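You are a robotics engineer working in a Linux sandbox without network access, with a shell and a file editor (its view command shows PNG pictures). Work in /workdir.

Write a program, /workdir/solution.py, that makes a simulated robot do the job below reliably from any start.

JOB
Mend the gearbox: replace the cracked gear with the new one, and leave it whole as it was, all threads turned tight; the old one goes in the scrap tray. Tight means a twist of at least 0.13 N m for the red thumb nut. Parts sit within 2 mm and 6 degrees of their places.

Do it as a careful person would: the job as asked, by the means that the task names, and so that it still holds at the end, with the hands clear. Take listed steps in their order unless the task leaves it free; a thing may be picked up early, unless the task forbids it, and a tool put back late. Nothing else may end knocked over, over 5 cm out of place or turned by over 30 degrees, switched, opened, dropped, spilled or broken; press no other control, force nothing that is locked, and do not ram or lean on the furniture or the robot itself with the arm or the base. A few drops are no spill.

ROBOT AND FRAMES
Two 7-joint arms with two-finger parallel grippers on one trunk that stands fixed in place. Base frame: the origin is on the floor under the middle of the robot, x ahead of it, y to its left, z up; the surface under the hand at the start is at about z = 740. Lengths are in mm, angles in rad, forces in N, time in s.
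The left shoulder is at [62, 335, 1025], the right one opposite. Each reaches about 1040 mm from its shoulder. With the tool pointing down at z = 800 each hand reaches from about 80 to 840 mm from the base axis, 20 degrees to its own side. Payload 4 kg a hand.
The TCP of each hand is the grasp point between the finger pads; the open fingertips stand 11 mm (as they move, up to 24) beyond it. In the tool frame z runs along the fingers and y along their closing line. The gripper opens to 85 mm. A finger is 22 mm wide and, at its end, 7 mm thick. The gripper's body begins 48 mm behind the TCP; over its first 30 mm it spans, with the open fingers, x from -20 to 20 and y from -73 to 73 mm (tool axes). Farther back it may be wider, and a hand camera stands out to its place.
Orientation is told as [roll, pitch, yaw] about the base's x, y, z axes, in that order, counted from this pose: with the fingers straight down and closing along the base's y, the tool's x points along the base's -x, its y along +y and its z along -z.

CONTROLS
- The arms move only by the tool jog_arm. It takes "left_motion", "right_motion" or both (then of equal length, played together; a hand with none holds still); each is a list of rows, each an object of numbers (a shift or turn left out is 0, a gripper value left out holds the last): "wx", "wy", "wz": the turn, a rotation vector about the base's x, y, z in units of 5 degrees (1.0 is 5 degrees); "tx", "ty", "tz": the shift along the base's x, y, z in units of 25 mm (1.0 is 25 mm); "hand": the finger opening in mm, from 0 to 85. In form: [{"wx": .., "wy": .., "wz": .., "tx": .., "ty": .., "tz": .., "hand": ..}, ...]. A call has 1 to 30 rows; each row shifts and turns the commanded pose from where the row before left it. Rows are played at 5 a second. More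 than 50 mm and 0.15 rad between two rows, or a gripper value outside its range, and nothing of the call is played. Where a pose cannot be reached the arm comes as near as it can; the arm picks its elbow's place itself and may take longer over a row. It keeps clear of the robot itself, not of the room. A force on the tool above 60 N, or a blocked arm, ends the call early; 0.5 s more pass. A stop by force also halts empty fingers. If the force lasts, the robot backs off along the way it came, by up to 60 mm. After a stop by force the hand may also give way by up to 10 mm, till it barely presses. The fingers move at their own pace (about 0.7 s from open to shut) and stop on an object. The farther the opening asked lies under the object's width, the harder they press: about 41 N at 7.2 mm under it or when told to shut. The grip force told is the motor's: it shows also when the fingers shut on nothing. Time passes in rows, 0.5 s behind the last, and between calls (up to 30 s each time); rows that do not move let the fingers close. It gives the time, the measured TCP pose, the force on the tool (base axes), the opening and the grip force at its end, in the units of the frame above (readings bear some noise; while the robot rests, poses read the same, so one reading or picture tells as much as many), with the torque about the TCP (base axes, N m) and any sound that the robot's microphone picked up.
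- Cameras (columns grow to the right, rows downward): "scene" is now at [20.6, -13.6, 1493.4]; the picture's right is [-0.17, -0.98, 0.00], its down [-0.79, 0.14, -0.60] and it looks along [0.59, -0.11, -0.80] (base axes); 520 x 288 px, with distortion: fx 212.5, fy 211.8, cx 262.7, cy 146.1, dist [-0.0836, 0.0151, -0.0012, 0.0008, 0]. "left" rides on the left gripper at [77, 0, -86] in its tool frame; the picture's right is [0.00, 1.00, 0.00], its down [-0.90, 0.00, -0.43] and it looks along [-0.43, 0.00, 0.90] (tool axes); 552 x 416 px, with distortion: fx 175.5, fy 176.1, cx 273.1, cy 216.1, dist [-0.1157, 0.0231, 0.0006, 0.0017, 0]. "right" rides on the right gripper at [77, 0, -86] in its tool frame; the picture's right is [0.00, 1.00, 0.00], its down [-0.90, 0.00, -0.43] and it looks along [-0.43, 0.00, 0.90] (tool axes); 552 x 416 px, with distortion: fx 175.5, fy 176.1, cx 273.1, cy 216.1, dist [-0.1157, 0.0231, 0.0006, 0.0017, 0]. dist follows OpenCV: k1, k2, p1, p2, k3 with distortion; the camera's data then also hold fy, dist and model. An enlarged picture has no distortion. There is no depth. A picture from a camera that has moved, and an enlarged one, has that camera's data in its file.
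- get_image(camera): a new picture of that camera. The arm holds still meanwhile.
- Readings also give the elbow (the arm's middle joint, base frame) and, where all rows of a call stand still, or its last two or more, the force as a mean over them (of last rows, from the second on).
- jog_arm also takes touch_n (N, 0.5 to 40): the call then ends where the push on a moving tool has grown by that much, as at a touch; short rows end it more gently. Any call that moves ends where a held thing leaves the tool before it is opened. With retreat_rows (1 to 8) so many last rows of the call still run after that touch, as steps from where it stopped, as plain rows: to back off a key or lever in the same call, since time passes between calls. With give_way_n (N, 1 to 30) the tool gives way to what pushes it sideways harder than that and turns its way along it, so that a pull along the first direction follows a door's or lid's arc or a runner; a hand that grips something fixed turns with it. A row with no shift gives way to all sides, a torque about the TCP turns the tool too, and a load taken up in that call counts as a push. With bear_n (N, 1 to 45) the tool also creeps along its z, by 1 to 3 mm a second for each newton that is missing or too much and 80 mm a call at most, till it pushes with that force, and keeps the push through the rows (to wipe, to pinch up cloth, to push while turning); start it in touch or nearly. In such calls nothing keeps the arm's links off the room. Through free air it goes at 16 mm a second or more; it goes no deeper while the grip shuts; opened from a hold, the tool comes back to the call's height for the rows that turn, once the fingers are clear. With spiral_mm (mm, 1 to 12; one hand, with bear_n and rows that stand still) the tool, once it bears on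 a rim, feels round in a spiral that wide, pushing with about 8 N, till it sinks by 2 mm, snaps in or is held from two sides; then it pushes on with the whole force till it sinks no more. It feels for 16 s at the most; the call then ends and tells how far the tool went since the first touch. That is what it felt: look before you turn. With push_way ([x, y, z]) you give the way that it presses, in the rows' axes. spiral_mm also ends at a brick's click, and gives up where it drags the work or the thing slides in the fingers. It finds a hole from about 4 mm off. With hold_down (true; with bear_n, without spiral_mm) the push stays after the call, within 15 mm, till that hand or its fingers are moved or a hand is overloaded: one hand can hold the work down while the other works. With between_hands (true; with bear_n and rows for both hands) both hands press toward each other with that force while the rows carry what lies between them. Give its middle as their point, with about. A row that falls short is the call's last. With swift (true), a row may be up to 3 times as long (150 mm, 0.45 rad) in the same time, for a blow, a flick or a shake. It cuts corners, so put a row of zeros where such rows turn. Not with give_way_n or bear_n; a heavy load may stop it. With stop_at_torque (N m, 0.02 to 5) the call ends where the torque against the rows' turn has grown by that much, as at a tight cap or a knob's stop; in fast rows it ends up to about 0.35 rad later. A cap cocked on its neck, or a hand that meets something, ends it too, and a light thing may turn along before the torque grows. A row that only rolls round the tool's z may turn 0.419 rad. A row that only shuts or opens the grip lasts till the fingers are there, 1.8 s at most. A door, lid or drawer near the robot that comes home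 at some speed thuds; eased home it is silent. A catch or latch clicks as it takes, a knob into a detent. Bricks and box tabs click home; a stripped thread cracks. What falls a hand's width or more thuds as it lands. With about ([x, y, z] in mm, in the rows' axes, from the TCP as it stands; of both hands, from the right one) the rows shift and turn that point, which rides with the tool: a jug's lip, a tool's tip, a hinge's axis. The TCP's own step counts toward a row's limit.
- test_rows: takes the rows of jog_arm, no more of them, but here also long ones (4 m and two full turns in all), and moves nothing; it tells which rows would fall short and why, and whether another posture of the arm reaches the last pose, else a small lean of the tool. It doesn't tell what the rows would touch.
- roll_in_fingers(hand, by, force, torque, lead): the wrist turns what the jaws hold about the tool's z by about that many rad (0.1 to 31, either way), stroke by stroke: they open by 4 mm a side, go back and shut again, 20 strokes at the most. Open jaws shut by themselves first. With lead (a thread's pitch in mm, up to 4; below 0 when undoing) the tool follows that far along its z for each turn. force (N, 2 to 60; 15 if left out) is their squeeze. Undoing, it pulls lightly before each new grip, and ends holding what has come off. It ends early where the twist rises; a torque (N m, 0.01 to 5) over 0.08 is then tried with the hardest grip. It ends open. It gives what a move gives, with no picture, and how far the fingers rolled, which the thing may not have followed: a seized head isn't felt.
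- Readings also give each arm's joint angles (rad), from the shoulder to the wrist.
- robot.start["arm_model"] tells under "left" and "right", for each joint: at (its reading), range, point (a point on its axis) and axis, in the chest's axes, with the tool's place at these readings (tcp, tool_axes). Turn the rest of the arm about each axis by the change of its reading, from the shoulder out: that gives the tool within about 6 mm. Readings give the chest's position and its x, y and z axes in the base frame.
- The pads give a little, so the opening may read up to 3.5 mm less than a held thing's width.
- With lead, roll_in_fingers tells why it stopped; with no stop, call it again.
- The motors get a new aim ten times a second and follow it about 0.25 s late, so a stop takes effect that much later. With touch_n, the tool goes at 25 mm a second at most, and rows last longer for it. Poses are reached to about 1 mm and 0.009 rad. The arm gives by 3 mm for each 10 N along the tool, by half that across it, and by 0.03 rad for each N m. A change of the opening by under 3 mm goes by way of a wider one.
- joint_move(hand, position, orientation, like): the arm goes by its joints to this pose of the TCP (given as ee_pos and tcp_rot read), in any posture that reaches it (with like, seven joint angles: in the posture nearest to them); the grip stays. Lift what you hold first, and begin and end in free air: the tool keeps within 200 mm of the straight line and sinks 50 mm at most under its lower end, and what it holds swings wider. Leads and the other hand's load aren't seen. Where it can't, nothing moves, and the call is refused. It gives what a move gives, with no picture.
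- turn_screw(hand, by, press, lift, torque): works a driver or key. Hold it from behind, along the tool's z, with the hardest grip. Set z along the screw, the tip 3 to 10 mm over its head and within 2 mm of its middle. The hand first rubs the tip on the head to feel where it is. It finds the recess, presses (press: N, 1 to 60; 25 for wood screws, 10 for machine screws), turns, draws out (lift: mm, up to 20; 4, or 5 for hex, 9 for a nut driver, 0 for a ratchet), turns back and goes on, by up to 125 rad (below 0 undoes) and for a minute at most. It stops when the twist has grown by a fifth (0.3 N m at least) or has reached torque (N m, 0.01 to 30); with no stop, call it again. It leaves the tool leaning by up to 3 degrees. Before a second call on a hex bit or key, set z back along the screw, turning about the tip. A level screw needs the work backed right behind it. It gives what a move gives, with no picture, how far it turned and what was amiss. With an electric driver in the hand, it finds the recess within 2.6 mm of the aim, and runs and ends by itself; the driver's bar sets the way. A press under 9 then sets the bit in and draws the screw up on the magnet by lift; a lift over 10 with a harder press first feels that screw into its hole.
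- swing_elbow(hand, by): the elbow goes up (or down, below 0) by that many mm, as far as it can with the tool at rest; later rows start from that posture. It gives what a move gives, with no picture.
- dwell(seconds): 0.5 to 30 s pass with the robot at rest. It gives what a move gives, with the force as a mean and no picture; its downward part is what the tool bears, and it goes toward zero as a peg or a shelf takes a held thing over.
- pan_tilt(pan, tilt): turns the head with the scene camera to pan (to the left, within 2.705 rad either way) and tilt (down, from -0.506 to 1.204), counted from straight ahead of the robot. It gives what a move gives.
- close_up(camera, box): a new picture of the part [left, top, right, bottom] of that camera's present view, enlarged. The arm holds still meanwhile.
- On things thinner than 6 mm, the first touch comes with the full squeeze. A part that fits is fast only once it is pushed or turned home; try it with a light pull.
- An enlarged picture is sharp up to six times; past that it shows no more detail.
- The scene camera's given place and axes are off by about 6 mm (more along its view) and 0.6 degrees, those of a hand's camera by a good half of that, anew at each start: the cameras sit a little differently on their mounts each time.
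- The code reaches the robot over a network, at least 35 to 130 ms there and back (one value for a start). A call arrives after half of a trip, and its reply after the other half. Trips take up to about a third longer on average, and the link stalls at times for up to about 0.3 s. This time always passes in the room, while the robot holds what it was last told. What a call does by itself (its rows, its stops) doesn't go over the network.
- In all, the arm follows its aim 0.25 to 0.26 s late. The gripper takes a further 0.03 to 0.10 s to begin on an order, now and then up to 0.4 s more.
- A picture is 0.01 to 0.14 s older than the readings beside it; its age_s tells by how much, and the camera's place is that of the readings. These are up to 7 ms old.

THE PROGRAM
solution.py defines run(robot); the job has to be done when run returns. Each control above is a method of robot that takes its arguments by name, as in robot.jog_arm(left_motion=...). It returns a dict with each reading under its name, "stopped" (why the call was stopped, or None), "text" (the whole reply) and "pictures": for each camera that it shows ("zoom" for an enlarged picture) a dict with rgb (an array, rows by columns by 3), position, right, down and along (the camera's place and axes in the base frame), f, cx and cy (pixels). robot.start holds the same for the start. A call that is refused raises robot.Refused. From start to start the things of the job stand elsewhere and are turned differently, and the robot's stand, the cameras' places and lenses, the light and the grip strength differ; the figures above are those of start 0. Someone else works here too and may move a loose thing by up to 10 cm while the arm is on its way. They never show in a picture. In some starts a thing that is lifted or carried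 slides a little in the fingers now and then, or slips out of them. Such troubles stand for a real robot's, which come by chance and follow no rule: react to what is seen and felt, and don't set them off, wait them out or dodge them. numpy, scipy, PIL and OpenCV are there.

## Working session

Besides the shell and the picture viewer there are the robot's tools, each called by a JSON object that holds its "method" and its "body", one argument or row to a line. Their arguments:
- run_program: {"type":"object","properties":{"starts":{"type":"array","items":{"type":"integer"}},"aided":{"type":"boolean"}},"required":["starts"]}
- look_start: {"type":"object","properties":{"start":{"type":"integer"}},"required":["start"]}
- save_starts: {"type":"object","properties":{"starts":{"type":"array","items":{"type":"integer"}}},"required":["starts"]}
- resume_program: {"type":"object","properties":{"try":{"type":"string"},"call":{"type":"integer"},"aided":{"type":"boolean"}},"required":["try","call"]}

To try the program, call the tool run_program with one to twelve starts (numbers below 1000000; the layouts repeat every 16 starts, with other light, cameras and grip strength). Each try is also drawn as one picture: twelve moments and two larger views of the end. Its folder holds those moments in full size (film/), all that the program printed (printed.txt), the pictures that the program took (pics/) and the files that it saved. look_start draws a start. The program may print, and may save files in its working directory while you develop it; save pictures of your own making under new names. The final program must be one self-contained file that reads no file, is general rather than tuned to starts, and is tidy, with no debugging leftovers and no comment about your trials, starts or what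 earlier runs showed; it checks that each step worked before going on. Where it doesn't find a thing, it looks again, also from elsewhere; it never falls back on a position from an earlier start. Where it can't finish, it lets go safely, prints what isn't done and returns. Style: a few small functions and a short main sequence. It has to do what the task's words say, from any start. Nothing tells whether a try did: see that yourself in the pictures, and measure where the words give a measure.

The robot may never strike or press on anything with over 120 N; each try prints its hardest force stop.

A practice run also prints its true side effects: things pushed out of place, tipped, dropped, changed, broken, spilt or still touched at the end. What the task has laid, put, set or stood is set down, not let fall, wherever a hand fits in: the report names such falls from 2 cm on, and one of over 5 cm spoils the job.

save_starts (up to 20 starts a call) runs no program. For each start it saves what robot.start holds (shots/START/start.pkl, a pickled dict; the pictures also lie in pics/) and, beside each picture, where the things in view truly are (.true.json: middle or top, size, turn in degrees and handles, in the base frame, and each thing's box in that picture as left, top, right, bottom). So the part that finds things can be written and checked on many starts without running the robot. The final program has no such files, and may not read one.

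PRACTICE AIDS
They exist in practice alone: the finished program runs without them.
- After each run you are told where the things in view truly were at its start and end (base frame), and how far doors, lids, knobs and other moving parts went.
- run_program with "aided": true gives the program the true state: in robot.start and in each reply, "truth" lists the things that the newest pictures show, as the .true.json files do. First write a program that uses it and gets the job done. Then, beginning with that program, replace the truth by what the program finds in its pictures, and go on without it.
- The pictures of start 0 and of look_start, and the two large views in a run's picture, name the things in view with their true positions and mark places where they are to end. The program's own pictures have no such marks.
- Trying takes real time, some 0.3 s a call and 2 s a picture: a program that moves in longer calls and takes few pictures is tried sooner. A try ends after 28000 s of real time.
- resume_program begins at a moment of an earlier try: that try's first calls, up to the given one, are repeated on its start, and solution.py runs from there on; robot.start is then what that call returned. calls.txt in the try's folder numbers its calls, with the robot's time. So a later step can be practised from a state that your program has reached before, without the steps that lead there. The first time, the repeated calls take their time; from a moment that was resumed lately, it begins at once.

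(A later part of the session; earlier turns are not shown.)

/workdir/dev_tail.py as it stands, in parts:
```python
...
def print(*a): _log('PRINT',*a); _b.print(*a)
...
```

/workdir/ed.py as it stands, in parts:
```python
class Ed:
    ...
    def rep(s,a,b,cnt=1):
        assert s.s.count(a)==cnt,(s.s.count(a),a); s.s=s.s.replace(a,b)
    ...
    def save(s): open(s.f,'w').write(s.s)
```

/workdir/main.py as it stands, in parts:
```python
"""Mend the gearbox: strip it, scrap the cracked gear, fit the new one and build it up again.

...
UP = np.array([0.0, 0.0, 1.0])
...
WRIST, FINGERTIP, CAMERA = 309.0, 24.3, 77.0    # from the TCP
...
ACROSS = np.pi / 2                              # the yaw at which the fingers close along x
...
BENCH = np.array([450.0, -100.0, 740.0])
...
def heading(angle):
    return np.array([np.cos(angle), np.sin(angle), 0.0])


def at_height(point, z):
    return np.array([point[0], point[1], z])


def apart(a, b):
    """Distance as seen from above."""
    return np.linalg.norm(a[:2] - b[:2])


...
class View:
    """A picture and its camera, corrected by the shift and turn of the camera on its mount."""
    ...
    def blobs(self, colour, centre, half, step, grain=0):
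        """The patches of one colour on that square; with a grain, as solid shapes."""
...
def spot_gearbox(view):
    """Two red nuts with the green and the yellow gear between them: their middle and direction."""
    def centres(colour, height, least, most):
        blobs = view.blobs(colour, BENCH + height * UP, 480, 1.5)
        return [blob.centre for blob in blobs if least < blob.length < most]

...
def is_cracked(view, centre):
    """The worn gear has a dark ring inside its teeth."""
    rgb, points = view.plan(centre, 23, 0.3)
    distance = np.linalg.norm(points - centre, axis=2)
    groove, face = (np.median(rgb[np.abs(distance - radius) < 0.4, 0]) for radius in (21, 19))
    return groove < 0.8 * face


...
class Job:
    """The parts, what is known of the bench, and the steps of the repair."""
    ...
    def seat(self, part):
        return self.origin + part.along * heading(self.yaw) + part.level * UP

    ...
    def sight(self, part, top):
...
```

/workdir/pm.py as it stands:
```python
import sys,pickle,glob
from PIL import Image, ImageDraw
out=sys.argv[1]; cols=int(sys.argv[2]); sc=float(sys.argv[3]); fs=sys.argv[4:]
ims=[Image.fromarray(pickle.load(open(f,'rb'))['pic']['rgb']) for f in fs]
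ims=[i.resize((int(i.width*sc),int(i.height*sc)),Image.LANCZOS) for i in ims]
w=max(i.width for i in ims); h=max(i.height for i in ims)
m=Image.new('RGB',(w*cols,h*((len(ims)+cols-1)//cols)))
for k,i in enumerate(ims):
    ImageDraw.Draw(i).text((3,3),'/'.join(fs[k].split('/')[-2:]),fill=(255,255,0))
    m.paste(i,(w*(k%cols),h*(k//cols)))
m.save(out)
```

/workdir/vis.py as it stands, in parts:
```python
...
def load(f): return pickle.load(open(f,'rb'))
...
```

```bash
cd /workdir && cat dev_tail.py && cat t13.py && cat build.sh && cat ed.py && ls
```

```text
# ---- development only
import pickle as _pk, builtins as _b, sys as _sys, time as _time, traceback as _tb
_LOG=open('log.txt','w',buffering=1)
def _log(*a): _b.print(*a,file=_LOG)
def print(*a): _log('PRINT',*a); _b.print(*a)
class _Spy:
    def __init__(s,robot): s.r=robot; s.start=robot.start; s.Refused=robot.Refused; s.n=0; s.c=0; s.last=robot.start
    def __getattr__(s,name):
        def call(**k):
            f=_sys._getframe(1); st=[]
            while f and f.f_code.co_name!='_run':
                if f.f_code.co_name not in('play','attempt','run','<genexpr>'): st.append(f.f_code.co_name)
                if f.f_code.co_name in('take_off','put_on','scrap'): st[-1]=st[-1]+':'+(f.f_locals.get('part') or f.f_locals.get('gear')).name.split()[0]
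                f=f.f_back
            st='>'.join(st[::-1])
            r=getattr(s.r,name)(**k); s.c+=1
            if name in('close_up','get_image'):
                s.n+=1; fn='%03d_%s.pkl'%(s.n,st.replace('>','-').replace(':','_'))
                _pk.dump(dict(pic=list(r['pictures'].values())[0],truth=r.get('truth'),mount=_JOB[0].hand.mount,origin=_JOB[0].origin,yaw=_JOB[0].yaw,r={a:v for a,v in s.last.items() if a not in('pictures','truth','arm_model')}),open(fn,'wb'))
                _log(s.c,'PIC',fn,k.get('box'))
            elif name=='test_rows':
                _log(s.c,'TEST',r['text'][:110].replace('\n',' '))
            else:
                s.last=r; h='right'
                known=('ee_pos','tcp_rot','contact_force','mean force','moment','grip_width','finger_force','joint angles','elbow','chest','head pan','t:','joints allow')
                extra=[l[:130].replace('the force on the tool changed by as much as was asked; the commanded pose now','touch') for l in r['text'].split('\n') if not any(x in l[:32] for x in known)]
                _log(s.c,st,r['t'],r[h+'_ee_pos'],r[h+'_tcp_rot'],'F',r.get(h+'_mean force',r[h+'_contact_force']),'Mz',r[h+'_moment'][2],'w',r[h+'_grip_width'],r[h+'_finger_force'],'j7',r[h+'_joint angles'][6],'el',np.round(r[h+'_elbow']).astype(int).tolist(),extra or '')
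            return r
        return call
_JOB=[]
_init=Job.__init__
def _i(s,robot): _JOB.append(s); _init(s,robot)
Job.__init__=_i
def _wrap(cls,name,after):
    f=getattr(cls,name)
    def g(s,*a,**k):
        r=f(s,*a,**k); _log('  #',name,after(s,r,*a)); return r
    g.__name__=name; setattr(cls,name,g)
_wrap(Job,'find_gearbox',lambda s,r:(s.origin.round(2).tolist(),round(s.yaw,4),s.hand.mount.round(4).tolist(),s.new.place.round().tolist(),s.tray.place.round().tolist()))
_wrap(Job,'close_in',lambda s,r,p,g:(p.name,r,p.place.round(1).tolist(),round(p.angle,3),p.toppled))
_wrap(Job,'peek',lambda s,r,p:(p.name,r,p.place.round(1).tolist()))
_wrap(Job,'choose',lambda s,r,p,o:(p.name,s.local(r[0]).round().tolist(),np.round(r[1:],2).tolist(),'crowd',round(crowding(s.obstacles(p),tcp_for(p,*r),attitude(*r[1:]),p.width+14),1)))
_main=run
def _run(robot):
    try: _main(_Spy(robot))
    except Exception: _log(_tb.format_exc()); raise
    finally: _log('cpu',_time.process_time())
run=_run
import glob,sys,time,json
from main import *
import main
from vis import load
from PIL import Image, ImageDraw
np.set_printoptions(precision=1,suppress=True,linewidth=220)
class R: start={'right_ee_pos':[400,-100,890],'right_tcp_rot':[0,0,1.57]}
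def job_for(r):
    fs=sorted(glob.glob(r+'/*find_gearbox-survey*'))[:3]; last=load(sorted(glob.glob(r+'/*.pkl'))[-1])
    j=Job(R); j.origin,j.yaw=last['origin'],last['yaw']; j.hand.mount=last['mount']; j.hand.can_go=lambda *a:True
    raw=[View(load(f)['pic'],np.zeros(6)) for f in fs]
    j.spots=[spot_gearbox(v) is not None for v in raw]
    j.map_bench([View(v.picture,last['mount']) for v in raw]); return j
def truth(r):
    d=json.load(open('shots/%d/pics/000_scene.true.json'%(int(r.split('start')[1])%16))); d=d if isinstance(d,list) else d['things']
    return {t['name']:np.array(t['centre']) for t in d if 'centre' in t}
if __name__=='__main__':
    ims=[]
    for r in sorted(glob.glob('runs/016*'))+sorted(glob.glob('runs/012*')):
        t0=time.time(); j=job_for(r); T=truth(r); t1=time.time()
        out=[]
        for p in (*j.nuts,j.bar,j.sleeve,j.green):
            pl,y,l=j.choose(p,[(c,s,j.yaw,0) for c,s in j.free_spots(p)]); p.place=pl; out.append(j.local(pl)[:2].round().astype(int).tolist())
        t2=time.time()
        g=j.choose(j.new,j.grips(j.new,j.new.place)); tr=j.choose(j.cracked,j.grips(j.cracked,j.tray.place+4*UP))
        print(r[5:],j.spots,'err %.0f %.0f'%(apart(j.new.place,T['new gear']),apart(j.tray.place,T['scrap tray'])),out,np.round(g[1:],2).tolist(),np.round(tr[1:],2).tolist(),len(j.walls),'%.1f %.1f'%(t1-t0,t2-t1))
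        im=Image.new('RGB',(400,330),'white'); d=ImageDraw.Draw(im)
        def dots(P,c):
            a,s,_=j.local(P)
            for x,y in zip(200-a/2.3,190+s/2.3): d.point((x,y),c)
        dots(j.taken.data,'grey'); dots(j.obstacles(None),'red'); ims.append(im)
    m=Image.new('RGB',(1600,1320))
    for k,i in enumerate(ims): m.paste(i,(400*(k%4),330*(k//4)))
    m.save('m1.png')
cat main.py dev_tail.py > solution.py
class Ed:
    def __init__(s,f='main.py'): s.f=f; s.s=open(f).read()
    def rep(s,a,b,cnt=1):
        assert s.s.count(a)==cnt,(s.s.count(a),a); s.s=s.s.replace(a,b)
    def between(s,a,b,new):
        i=s.s.index(a); j=s.s.index(b,i); s.s=s.s[:i]+new+s.s[j:]
    def save(s): open(s.f,'w').write(s.s)
all_scene.png
an.py
arm.pkl
base_exp.py
build.sh
ctx.sh
dev_tail.py
ed.py
el.py
exp_deck_tail.py
exp_elbow_tail.py
exp_full.py
exp_nut_tail.py
exp_reach_tail.py
exp_settle_tail.py
exp_sleeve_tail.py
exp_slip.py
m1.png
m2.png
m3.png
main.py
main_v1.py
main_v2.py
mont.py
mounts.pkl
ortho.py
pics
pm.py
runs
shots
solution.py
start0
summ.py
t1.py
t10.py
t11.py
t12.py
t13.py
t2.py
t3.py
t4.py
t5.py
t6.py
t7.py
t8.py
t9.py
v2.py
vis.py
```

```bash
cd /workdir && cat > t14.py <<'E'
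import glob
from main import *
from vis import load
np.set_printoptions(precision=1,suppress=True,linewidth=220)
for r in ('runs/016_start40','runs/016_start43','runs/012_start27'):
    fs=sorted(glob.glob(r+'/*find_gearbox-survey*')); print(r,len(fs))
    last=load(sorted(glob.glob(r+'/*.pkl'))[-1]); print(last['origin'],last['yaw'])
    for f in fs:
        v=View(load(f)['pic'],np.zeros(6))
        print(f, spot_gearbox(v))
        for c,h in (('red',98),('green',63),('yellow',53)):
            print('  ',c,[(b.centre[:2].round().tolist(),round(b.length),round(b.breadth)) for b in v.blobs(c,BENCH+h*UP,480,1.5) if apart(b.centre,last['origin'])<150])
E
python3 t14.py; python3 pm.py m1.png 3 1 runs/016_start40/00[1-3]*.pkl runs/016_start43/00[1-3]*.pkl; grep -n "def spot_gearbox" -A22 main_v2.py; grep -n "def blobs" -A22 main_v2.py
```

```text
runs/016_start40 6
[ 434.2 -109.5  740.4] 1.568709032339835
runs/016_start40/001_g-find_gearbox-survey.pkl None
   red [([436.0, -217.0], 20, 18), ([319.0, -187.0], 100, 100)]
   green [([455.0, -157.0], 34, 10), ([417.0, -158.0], 39, 12)]
   yellow [([456.0, -120.0], 26, 9), ([416.0, -118.0], 28, 8)]
runs/016_start40/002_g-find_gearbox-survey.pkl None
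   red [([435.0, -7.0], 22, 16)]
   green [([456.0, -156.0], 32, 10), ([416.0, -158.0], 36, 12)]
   yellow [([457.0, -117.0], 22, 6), ([414.0, -117.0], 26, 9)]
runs/016_start40/003_g-find_gearbox-survey.pkl None
   red [([436.0, -11.0], 18, 17), ([325.0, -121.0], 111, 56)]
   green [([457.0, -149.0], 28, 14), ([416.0, -149.0], 28, 15)]
   yellow [([457.0, -118.0], 39, 14), ([416.0, -118.0], 40, 14)]
runs/016_start40/004_g-find_gearbox-survey.pkl (array([ 434.5, -113.8,  838. ]), array([-0.,  1.,  0.]))
   red [([434.0, -10.0], 18, 15), ([435.0, -218.0], 21, 20), ([337.0, -194.0], 105, 102)]
   green [([452.0, -158.0], 46, 21)]
   yellow [([444.0, -45.0], 15, 7), ([451.0, -117.0], 39, 21)]
runs/016_start40/005_g-find_gearbox-survey.pkl (array([ 437.4, -112.5,  838. ]), array([-0.,  1.,  0.]))
   red [([437.0, -9.0], 18, 15), ([438.0, -216.0], 21, 20)]
   green [([420.0, -156.0], 48, 22)]
   yellow [([428.0, -43.0], 16, 8), ([421.0, -115.0], 40, 22)]
runs/016_start40/006_g-find_gearbox-survey.pkl None
   red [([435.0, -222.0], 9, 8), ([433.0, -7.0], 21, 16)]
   green [([452.0, -158.0], 45, 20)]
   yellow [([452.0, -115.0], 33, 18)]
runs/016_start43 6
[433.8 -59.5 740.1] 1.5708773813147119
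runs/016_start43/001_g-find_gearbox-survey.pkl None
   red [([540.0, -81.0], 12, 11), ([539.0, -161.0], 11, 10), ([436.0, 35.0], 16, 15), ([436.0, -169.0], 21, 20)]
   green [([560.0, -6.0], 15, 6), ([456.0, -110.0], 16, 8), ([417.0, -110.0], 15, 6)]
   yellow [([564.0, -119.0], 24, 10), ([562.0, 16.0], 24, 19), ([555.0, -5.0], 7, 7), ([548.0, -120.0], 21, 9), ([457.0, -71.0], 36, 11), ([417.0, -72.0], 36, 14), ([295.0, -92.0], 45, 45)]
runs/016_start43/002_g-find_gearbox-survey.pkl None
   red [([539.0, -112.0], 12, 10), ([435.0, 33.0], 24, 16)]
   green [([415.0, -111.0], 12, 6)]
   yellow [([563.0, -122.0], 22, 10), ([562.0, -69.0], 11, 8), ([561.0, 11.0], 26, 16), ([548.0, -129.0], 18, 9), ([458.0, -74.0], 30, 12), ([415.0, -74.0], 32, 14)]
runs/016_start43/003_g-find_gearbox-survey.pkl None
   red [([542.0, -53.0], 10, 10), ([539.0, -132.0], 11, 9), ([436.0, 37.0], 20, 16)]
   green [([561.0, 1.0], 16, 9), ([457.0, -106.0], 38, 10), ([416.0, -105.0], 36, 10)]
   yellow [([564.0, -116.0], 21, 10), ([556.0, 3.0], 8, 8), ([549.0, -110.0], 21, 8), ([457.0, -69.0], 40, 14), ([416.0, -69.0], 42, 16), ([296.0, -68.0], 46, 46)]
runs/016_start43/004_g-find_gearbox-survey.pkl (array([436. , -68.3, 838. ]), array([0., 1., 0.]))
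   red [([558.0, -86.0], 11, 10), ([436.0, 34.0], 21, 16), ([436.0, -170.0], 22, 20)]
   green [([456.0, -112.0], 38, 15)]
   yellow [([565.0, 13.0], 22, 12), ([563.0, -66.0], 8, 7), ([561.0, -121.0], 18, 16), ([447.0, -3.0], 20, 8), ([453.0, -71.0], 42, 24), ([307.0, -96.0], 46, 46)]
runs/016_start43/005_g-find_gearbox-survey.pkl (array([436.2, -66.4, 838. ]), array([-0.,  1.,  0.]))
   red [([526.0, -84.0], 14, 11), ([524.0, -165.0], 12, 12), ([435.0, 35.0], 20, 17), ([437.0, -168.0], 22, 20)]
   green [([556.0, -6.0], 15, 8), ([418.0, -110.0], 40, 16)]
   yellow [([563.0, -118.0], 24, 12), ([560.0, 16.0], 26, 19), ([552.0, -6.0], 10, 8), ([544.0, -120.0], 21, 10), ([425.0, -1.0], 22, 9), ([420.0, -69.0], 44, 24)]
runs/016_start43/006_g-find_gearbox-survey.pkl (array([435.4, -70.1, 838. ]), array([0., 1., 0.]))
   red [([556.0, -114.0], 9, 9), ([436.0, 31.0], 21, 18), ([435.0, -172.0], 22, 17)]
   green [([455.0, -116.0], 38, 15)]
   yellow [([564.0, 11.0], 26, 10), ([563.0, -124.0], 18, 8), ([454.0, -74.0], 36, 22), ([302.0, -122.0], 50, 38)]
runs/012_start27 3
[434. -60. 740.] 1.5709437328697071
runs/012_start27/001_g-find_gearbox-survey.pkl None
   red [([541.0, -79.0], 11, 8), ([539.0, -159.0], 11, 11), ([437.0, 41.0], 21, 15), ([436.0, -166.0], 22, 20)]
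   green [([562.0, -3.0], 14, 8), ([457.0, -107.0], 16, 8), ([417.0, -108.0], 11, 6)]
   yellow [([564.0, -115.0], 21, 10), ([563.0, 15.0], 44, 17), ([549.0, -117.0], 21, 9), ([457.0, -67.0], 36, 14), ([416.0, -67.0], 34, 12), ([294.0, -87.0], 46, 46)]
runs/012_start27/002_g-find_gearbox-survey.pkl (array([438.3, -61.4, 838. ]), array([0., 1., 0.]))
   red [([543.0, -108.0], 12, 9), ([439.0, 42.0], 27, 18), ([438.0, -165.0], 18, 18)]
   green [([562.0, -11.0], 8, 6), ([460.0, -110.0], 20, 6), ([417.0, -109.0], 33, 10)]
   yellow [([566.0, -116.0], 26, 11), ([561.0, -71.0], 22, 20), ([551.0, -125.0], 22, 9), ([460.0, -67.0], 34, 14), ([417.0, -67.0], 32, 14), ([295.0, -110.0], 48, 47)]
runs/012_start27/003_g-find_gearbox-survey.pkl None
   red [([540.0, -51.0], 10, 9), ([537.0, -131.0], 10, 9), ([437.0, 40.0], 18, 18)]
   green [([561.0, 3.0], 16, 9), ([455.0, -102.0], 38, 10), ([415.0, -103.0], 38, 10)]
   yellow [([562.0, -114.0], 21, 10), ([556.0, 4.0], 9, 8), ([548.0, -108.0], 21, 10), ([457.0, -65.0], 42, 14), ([414.0, -66.0], 42, 15), ([293.0, -64.0], 48, 46)]
164:def spot_gearbox(view):
165-    """Two red nuts with the green and the yellow gear between them: their middle and direction."""
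166-    def centres(colour, height, least, most):
167-        blobs = view.blobs(colour, BENCH + height * UP, 480, 1.5)
168-        return [blob.centre for blob in blobs if least < blob.length < most]
169-
170-    gears = [centres('green', 63, 20, 75), centres('yellow', 53, 15, 75)]
171-    for first, second in permutations(centres('red', 98, 14, 42), 2):
172-        middle, axis = (first + second) / 2, (second - first) / apart(first, second)
173-        if abs(apart(first, second) - 2 * STUD) < 20 and all(
174-                any(apart(gear, middle + along * axis) < 35 for gear in seen) for seen, along in zip(gears, SHAFTS)):
175-            return middle, axis
176-    return None
177-
178-
179-def shaft_holes(view, middle, axis):
180-    """The bar's three inner holes, in the order of the axis."""
181-    span = SHAFTS[2] - SHAFTS[0]
182-    for first, second, third in permutations(view.circles(middle, 66, 3.45)[:12], 3):
183-        if apart(first + third, 2 * second) < 3 and apart((third - first) / span, axis) < 0.25:
184-            return np.array([first, second, third])
185-    return None
186-
135:    def blobs(self, colour, centre, half, step):
136-        """The patches of one colour on that square."""
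137-        rgb, points = self.plan(centre, half, step)
138-        mask = without_specks(colour_mask(rgb, colour)).astype(np.uint8)
139-        found = []
140-        for outline in cv2.findContours(mask, cv2.RETR_LIST, cv2.CHAIN_APPROX_NONE)[0]:
141-            outline = outline[:, 0, ::-1].astype(np.float32) * np.float32(step)
142-            if cv2.contourArea(outline, oriented=True) > 20:
143-                moments, (_, sides, degrees) = cv2.moments(outline), cv2.minAreaRect(outline)
144-                middle = points[0, 0] + np.array([moments['m10'], moments['m01'], 0]) / moments['m00']
145-                angle = np.radians(degrees + 90 * (sides[1] > sides[0]))
146-                found.append(Blob(middle, max(sides) + step, min(sides) + step, angle))
147-        return found
148-
149-    def circles(self, centre, half, radius, tint=(1, 1, 1)):
150-        """The middles of the dark discs of about that radius on that square, the clearest first."""
151-        step = radius / 12
152-        rgb, points = self.plan(centre, half + 19 * step, step)
153-        slope = np.dstack(np.gradient(cv2.GaussianBlur(rgb @ np.float32(tint), (0, 0), 1)))
154-        slope /= cv2.dilate(np.linalg.norm(slope, axis=2), np.ones((7, 7)))[..., None] + 1
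155-        score = np.max([cv2.matchTemplate(slope, ring(size), cv2.TM_CCORR) for size in (10, 11, 12, 13, 14.3)], 0)
156-        peaks = (score == cv2.dilate(score, np.ones((25, 25)))) & (score > 0.42)
157-        found = []
```

View /workdir/m1.png

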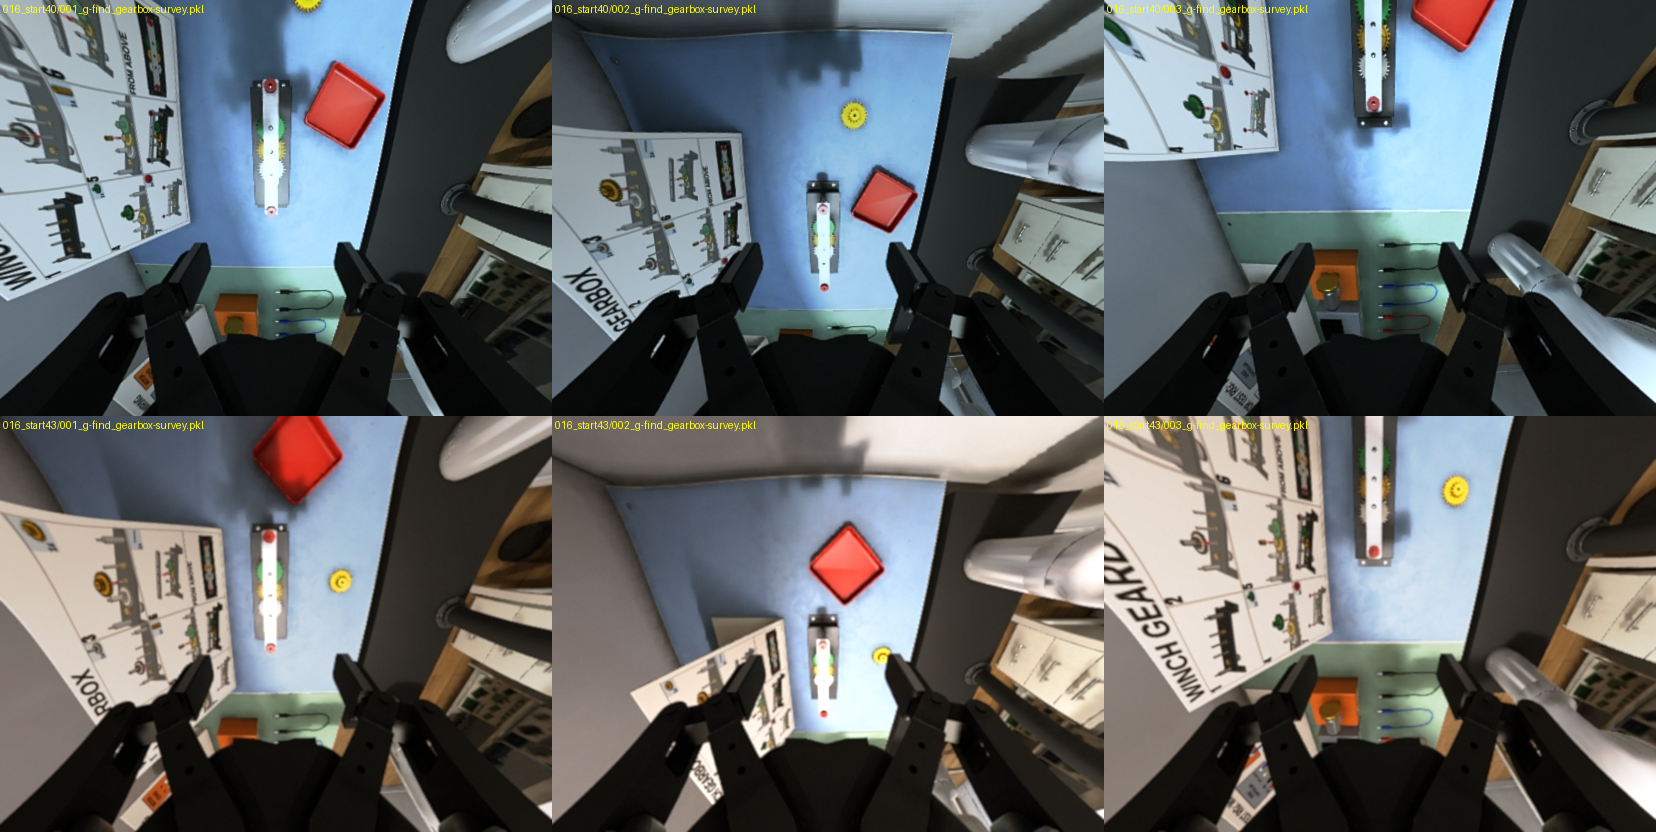

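```bash
cd /workdir && python3 - <<'E'
from ed import Ed
e=Ed()
e.rep("gears = [centres('green', 63, 20, 75), centres('yellow', 53, 15, 75)]","gears = [centres('green', 63, 10, 75), centres('yellow', 53, 15, 75)]")
e.rep("centres('red', 98, 14, 42)","centres('red', 98, 12, 42)")
e.save()
E
cat > t14.py <<'E'
import glob,os
from main import *
from vis import load
np.set_printoptions(precision=1,suppress=True,linewidth=220)
for r in sorted(glob.glob('runs/0*')):
    fs=sorted(glob.glob(r+'/*find_gearbox-survey*'))
    if not fs: continue
    last=load(sorted(glob.glob(r+'/*.pkl'))[-1]); out=[]
    for f in fs:
        s=spot_gearbox(View(load(f)['pic'],np.zeros(6)))
        out.append(None if s is None else (int(apart(s[0],last['origin'])),round(s[1][1],2)))
    print(r[5:],out)
E
python3 t14.py
```

```text
012_start16 [(2, np.float64(1.0)), (4, np.float64(1.0)), None]
012_start20 [(2, np.float64(1.0)), (1, np.float64(1.0)), None]
012_start22 [(4, np.float64(1.0)), (7, np.float64(1.0)), None]
012_start27 [(3, np.float64(1.0)), (4, np.float64(1.0)), None]
016_start32 [(5, np.float64(1.0)), (7, np.float64(1.0)), None]
016_start33 [(2, np.float64(1.0)), (6, np.float64(1.0)), None]
016_start34 [(1, np.float64(1.0)), (3, np.float64(1.0)), None]
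016_start35 [(7, np.float64(1.0)), (13, np.float64(1.0)), None]
016_start36 [(5, np.float64(1.0)), (5, np.float64(1.0)), None]
016_start37 [(6, np.float64(1.0)), (6, np.float64(1.0)), None]
016_start38 [(2, np.float64(1.0)), (3, np.float64(1.0)), None]
016_start39 [(1, np.float64(1.0)), (3, np.float64(1.0)), None]
016_start40 [None, None, None, (4, np.float64(1.0)), (4, np.float64(1.0)), None]
016_start41 [(2, np.float64(1.0)), (2, np.float64(1.0)), None]
016_start42 [(4, np.float64(1.0)), (3, np.float64(1.0)), None]
016_start43 [(7, np.float64(1.0)), None, None, (9, np.float64(1.0)), (7, np.float64(1.0)), (10, np.float64(1.0))]
```

```bash
cd /workdir && python3 - <<'E'
from ed import Ed
e=Ed()
e.rep("> part.length / 2 + 10\n","> part.length / 2 + 25\n")
e.rep("costs = 0.15 * np.linalg.norm(spots - self.seat(part), axis=1) - wide - 4 * np.minimum(room, 32)","costs = 0.3 * np.linalg.norm(spots - self.seat(part), axis=1) - np.minimum(wide, 100) - 4 * np.minimum(room, 32)")
e.rep("OTHER_LOOKOUTS = [(540, -100, 1090), (340, -100, 1060), (520, -300, 1090)]","OTHER_LOOKOUTS = [(540, -100, 1090), (340, -100, 1060), (360, -220, 1060), (520, -300, 1090)]")
e.save()
E
python3 t13.py
```

```text
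016_start32 [True, True, False] err 1 3 [[-75, 140], [150, 130], [60, 190], [0, 140], [-240, 100]] [1.57, 0.0] [1.57, 0.0] 897 3.2 2.9
016_start33 [True, True, False] err 3 3 [[-15, 140], [105, 140], [75, 90], [45, 140], [225, 150]] [1.57, 0.0] [1.57, 0.0] 777 2.3 1.5
016_start34 [True, True, False] err 3 2 [[-75, 140], [165, 130], [60, 190], [0, 140], [60, 110]] [1.57, 0.0] [1.57, 0.0] 801 3.2 2.0
016_start35 [True, True, False] err 1 17 [[-75, 140], [165, 130], [60, 190], [-15, 140], [90, 120]] [0.79, 0.0] [1.57, 0.0] 867 3.7 1.7
016_start36 [True, True, False] err 3 2 [[45, 140], [165, 130], [105, 200], [105, 140], [225, 90]] [2.16, -0.12] [1.57, 0.0] 942 3.3 1.5
016_start37 [True, True, False] err 2 3 [[-105, 140], [165, 130], [30, 190], [0, 140], [60, 110]] [1.57, 0.0] [1.57, 0.0] 915 3.3 2.6
016_start38 [True, True, False] err 2 4 [[-75, 140], [180, 120], [75, 180], [0, 130], [75, 110]] [1.57, 0.0] [1.57, 0.0] 846 2.7 2.0
016_start39 [True, True, False] err 3 2 [[45, 140], [105, 140], [165, 90], [165, 140], [-180, 90]] [1.57, 0.0] [1.57, 0.0] 768 2.4 1.5
016_start40 [False, False, False] err 2 2 [[30, 140], [90, 140], [105, 210], [60, 100], [165, 140]] [1.57, 0.0] [1.57, 0.0] 882 2.5 0.8
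016_start41 [True, True, False] err 2 3 [[-75, 140], [165, 130], [60, 190], [0, 140], [60, 110]] [1.57, 0.0] [1.57, 0.0] 909 3.1 1.2
016_start42 [True, True, False] err 1 2 [[-210, 100], [165, 130], [105, 190], [0, 140], [-285, 120]] [1.57, 0.0] [1.57, 0.0] 879 2.4 1.6
016_start43 [True, False, False] err 1 3 [[60, 140], [150, 140], [45, 90], [105, 140], [225, 90]] [1.57, 0.0] [1.57, 0.0] 792 2.3 1.2
012_start16 [True, True, False] err 2 2 [[-75, 140], [165, 130], [60, 190], [0, 140], [-240, 100]] [1.57, 0.0] [1.57, 0.0] 912 2.5 2.5
012_start20 [True, True, False] err 3 2 [[45, 140], [105, 140], [150, 90], [165, 140], [225, 160]] [2.16, -0.12] [1.57, 0.0] 939 2.7 1.3
012_start22 [True, True, False] err 3 4 [[-75, 140], [165, 130], [60, 190], [0, 140], [60, 110]] [1.57, 0.0] [1.57, 0.0] 828 3.0 2.4
012_start27 [True, True, False] err 4 4 [[60, 140], [150, 140], [45, 90], [105, 140], [225, 90]] [1.56, 0.0] [1.57, 0.0] 789 2.5 1.5
```

View /workdir/m1.png

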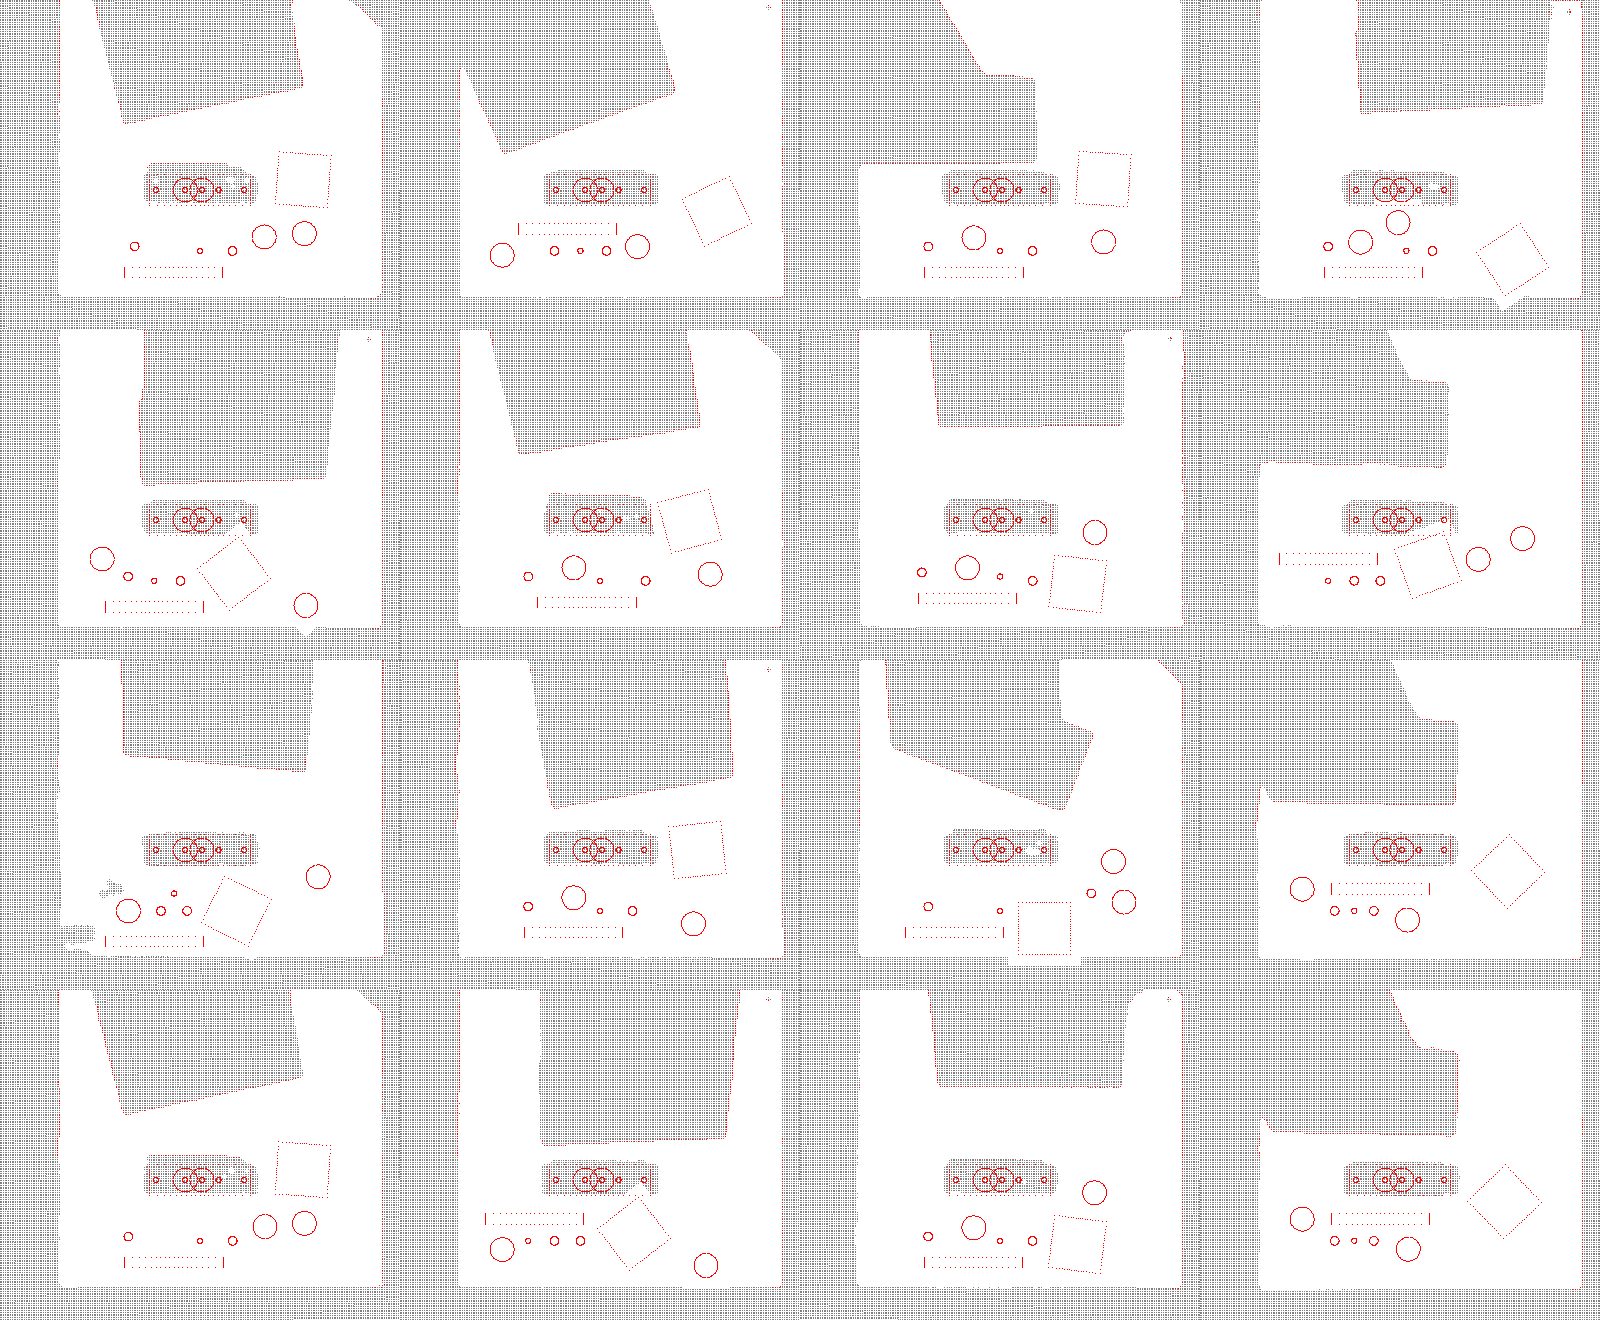

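```bash
cd /workdir && ls runs/016_start32/*.pkl | sed 's/.*\///' | tr '\n' ' '; cat > t15.py <<'E'
import glob,os,collections
from main import *
from vis import load
from t13 import R
np.set_printoptions(precision=1,suppress=True,linewidth=220)
j=Job(R)
P={'thumb':j.nuts[0],'sleeve':j.sleeve,'green':j.green,'new':j.new,'cracked':j.tray}
res=collections.defaultdict(list)
for f in sorted(glob.glob('runs/01[26]*/*sight.pkl')+glob.glob('runs/017*/*sight.pkl')):
    d=load(f); v=View(d['pic'],d['mount']); nm=os.path.basename(f).split('_',2)[2].split('-')[0].replace('on_','').replace('off_','')
    ps=[P[nm]] if nm!='cracked' else [j.tray,j.cracked]
    for p in ps:
        top=at_height(np.array(d['r']['right_ee_pos'])-CAMERA*heading(ACROSS),d['origin'][2]+p.rim)
        half=p.length/2+50
        bl=sorted(v.blobs(p.colour,top,half,p.breadth/40,grain=9),key=lambda b:apart(b.centre,top))
        shapes = [(p.breadth, p.length)] + p.small * [sorted((p.breadth, p.height))]
        if not bl: res[p.name].append((f,None)); continue
        b=bl[0]; mis=np.abs(np.subtract(shapes,(b.breadth,b.length))).max(1).min()
        res[p.name].append((f,(round(apart(b.centre,top),1),round(b.length,1),round(b.breadth,1),round(float(mis),1),bool(mis<2+0.06*p.length+0.25*apart(b.centre,top)), bool(is_cracked(v,b.centre)) if p in(j.new,j.cracked) else None)))
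for k,l in res.items():
    ok=np.array([x[1][:4] for x in l if x[1] and x[1][4] and x[1][0]<8],float)
    print(k,len(l),'min',ok.min(0),'max',ok.max(0),collections.Counter(x[1][5] for x in l if x[1]))
    for f,x in l:
        if k!='cracked gear' and (x is None or not x[4] or x[1]>1.25*x[2]): print('   ',f[5:50],x)
E
python3 t15.py
```

```text
001_g-find_gearbox-survey.pkl 002_g-find_gearbox-survey.pkl 003_g-find_gearbox-survey.pkl 004_g-find_gearbox-calibrate-look.pkl 005_g-find_gearbox-calibrate-look.pkl 006_g-find_gearbox-calibrate-look.pkl 007_g-find_gearbox-calibrate-look.pkl 008_g-find_gearbox-calibrate-look.pkl 009_g-find_gearbox-calibrate-look.pkl 010_g-find_gearbox-calibrate-look.pkl 011_g-find_gearbox-calibrate-look.pkl 012_g-find_gearbox-calibrate-look.pkl 013_g-find_gearbox-nut_top-look.pkl 014_g-find_gearbox-nut_top-look.pkl 015_scrap_cracked-locate-g-close_in-sight-look.pkl 016_scrap_cracked-locate-g-close_in-sight-look.pkl 017_scrap_cracked-g-close_in-sight-look.pkl 018_put_on_new-grasp-locate-g-close_in-sight-look.pkl 019_put_on_green-grasp-locate-g-close_in-sight-look.pkl 020_put_on_sleeve-grasp-locate-g-close_in-sight-look.pkl 021_put_on_bar-grasp-locate-g-close_in-sight_bar-look.pkl 022_put_on_thumb-grasp-locate-g-close_in-sight-look.pkl 023_put_on_thumb-grasp-locate-g-close_in-sight-look.pkl 
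```

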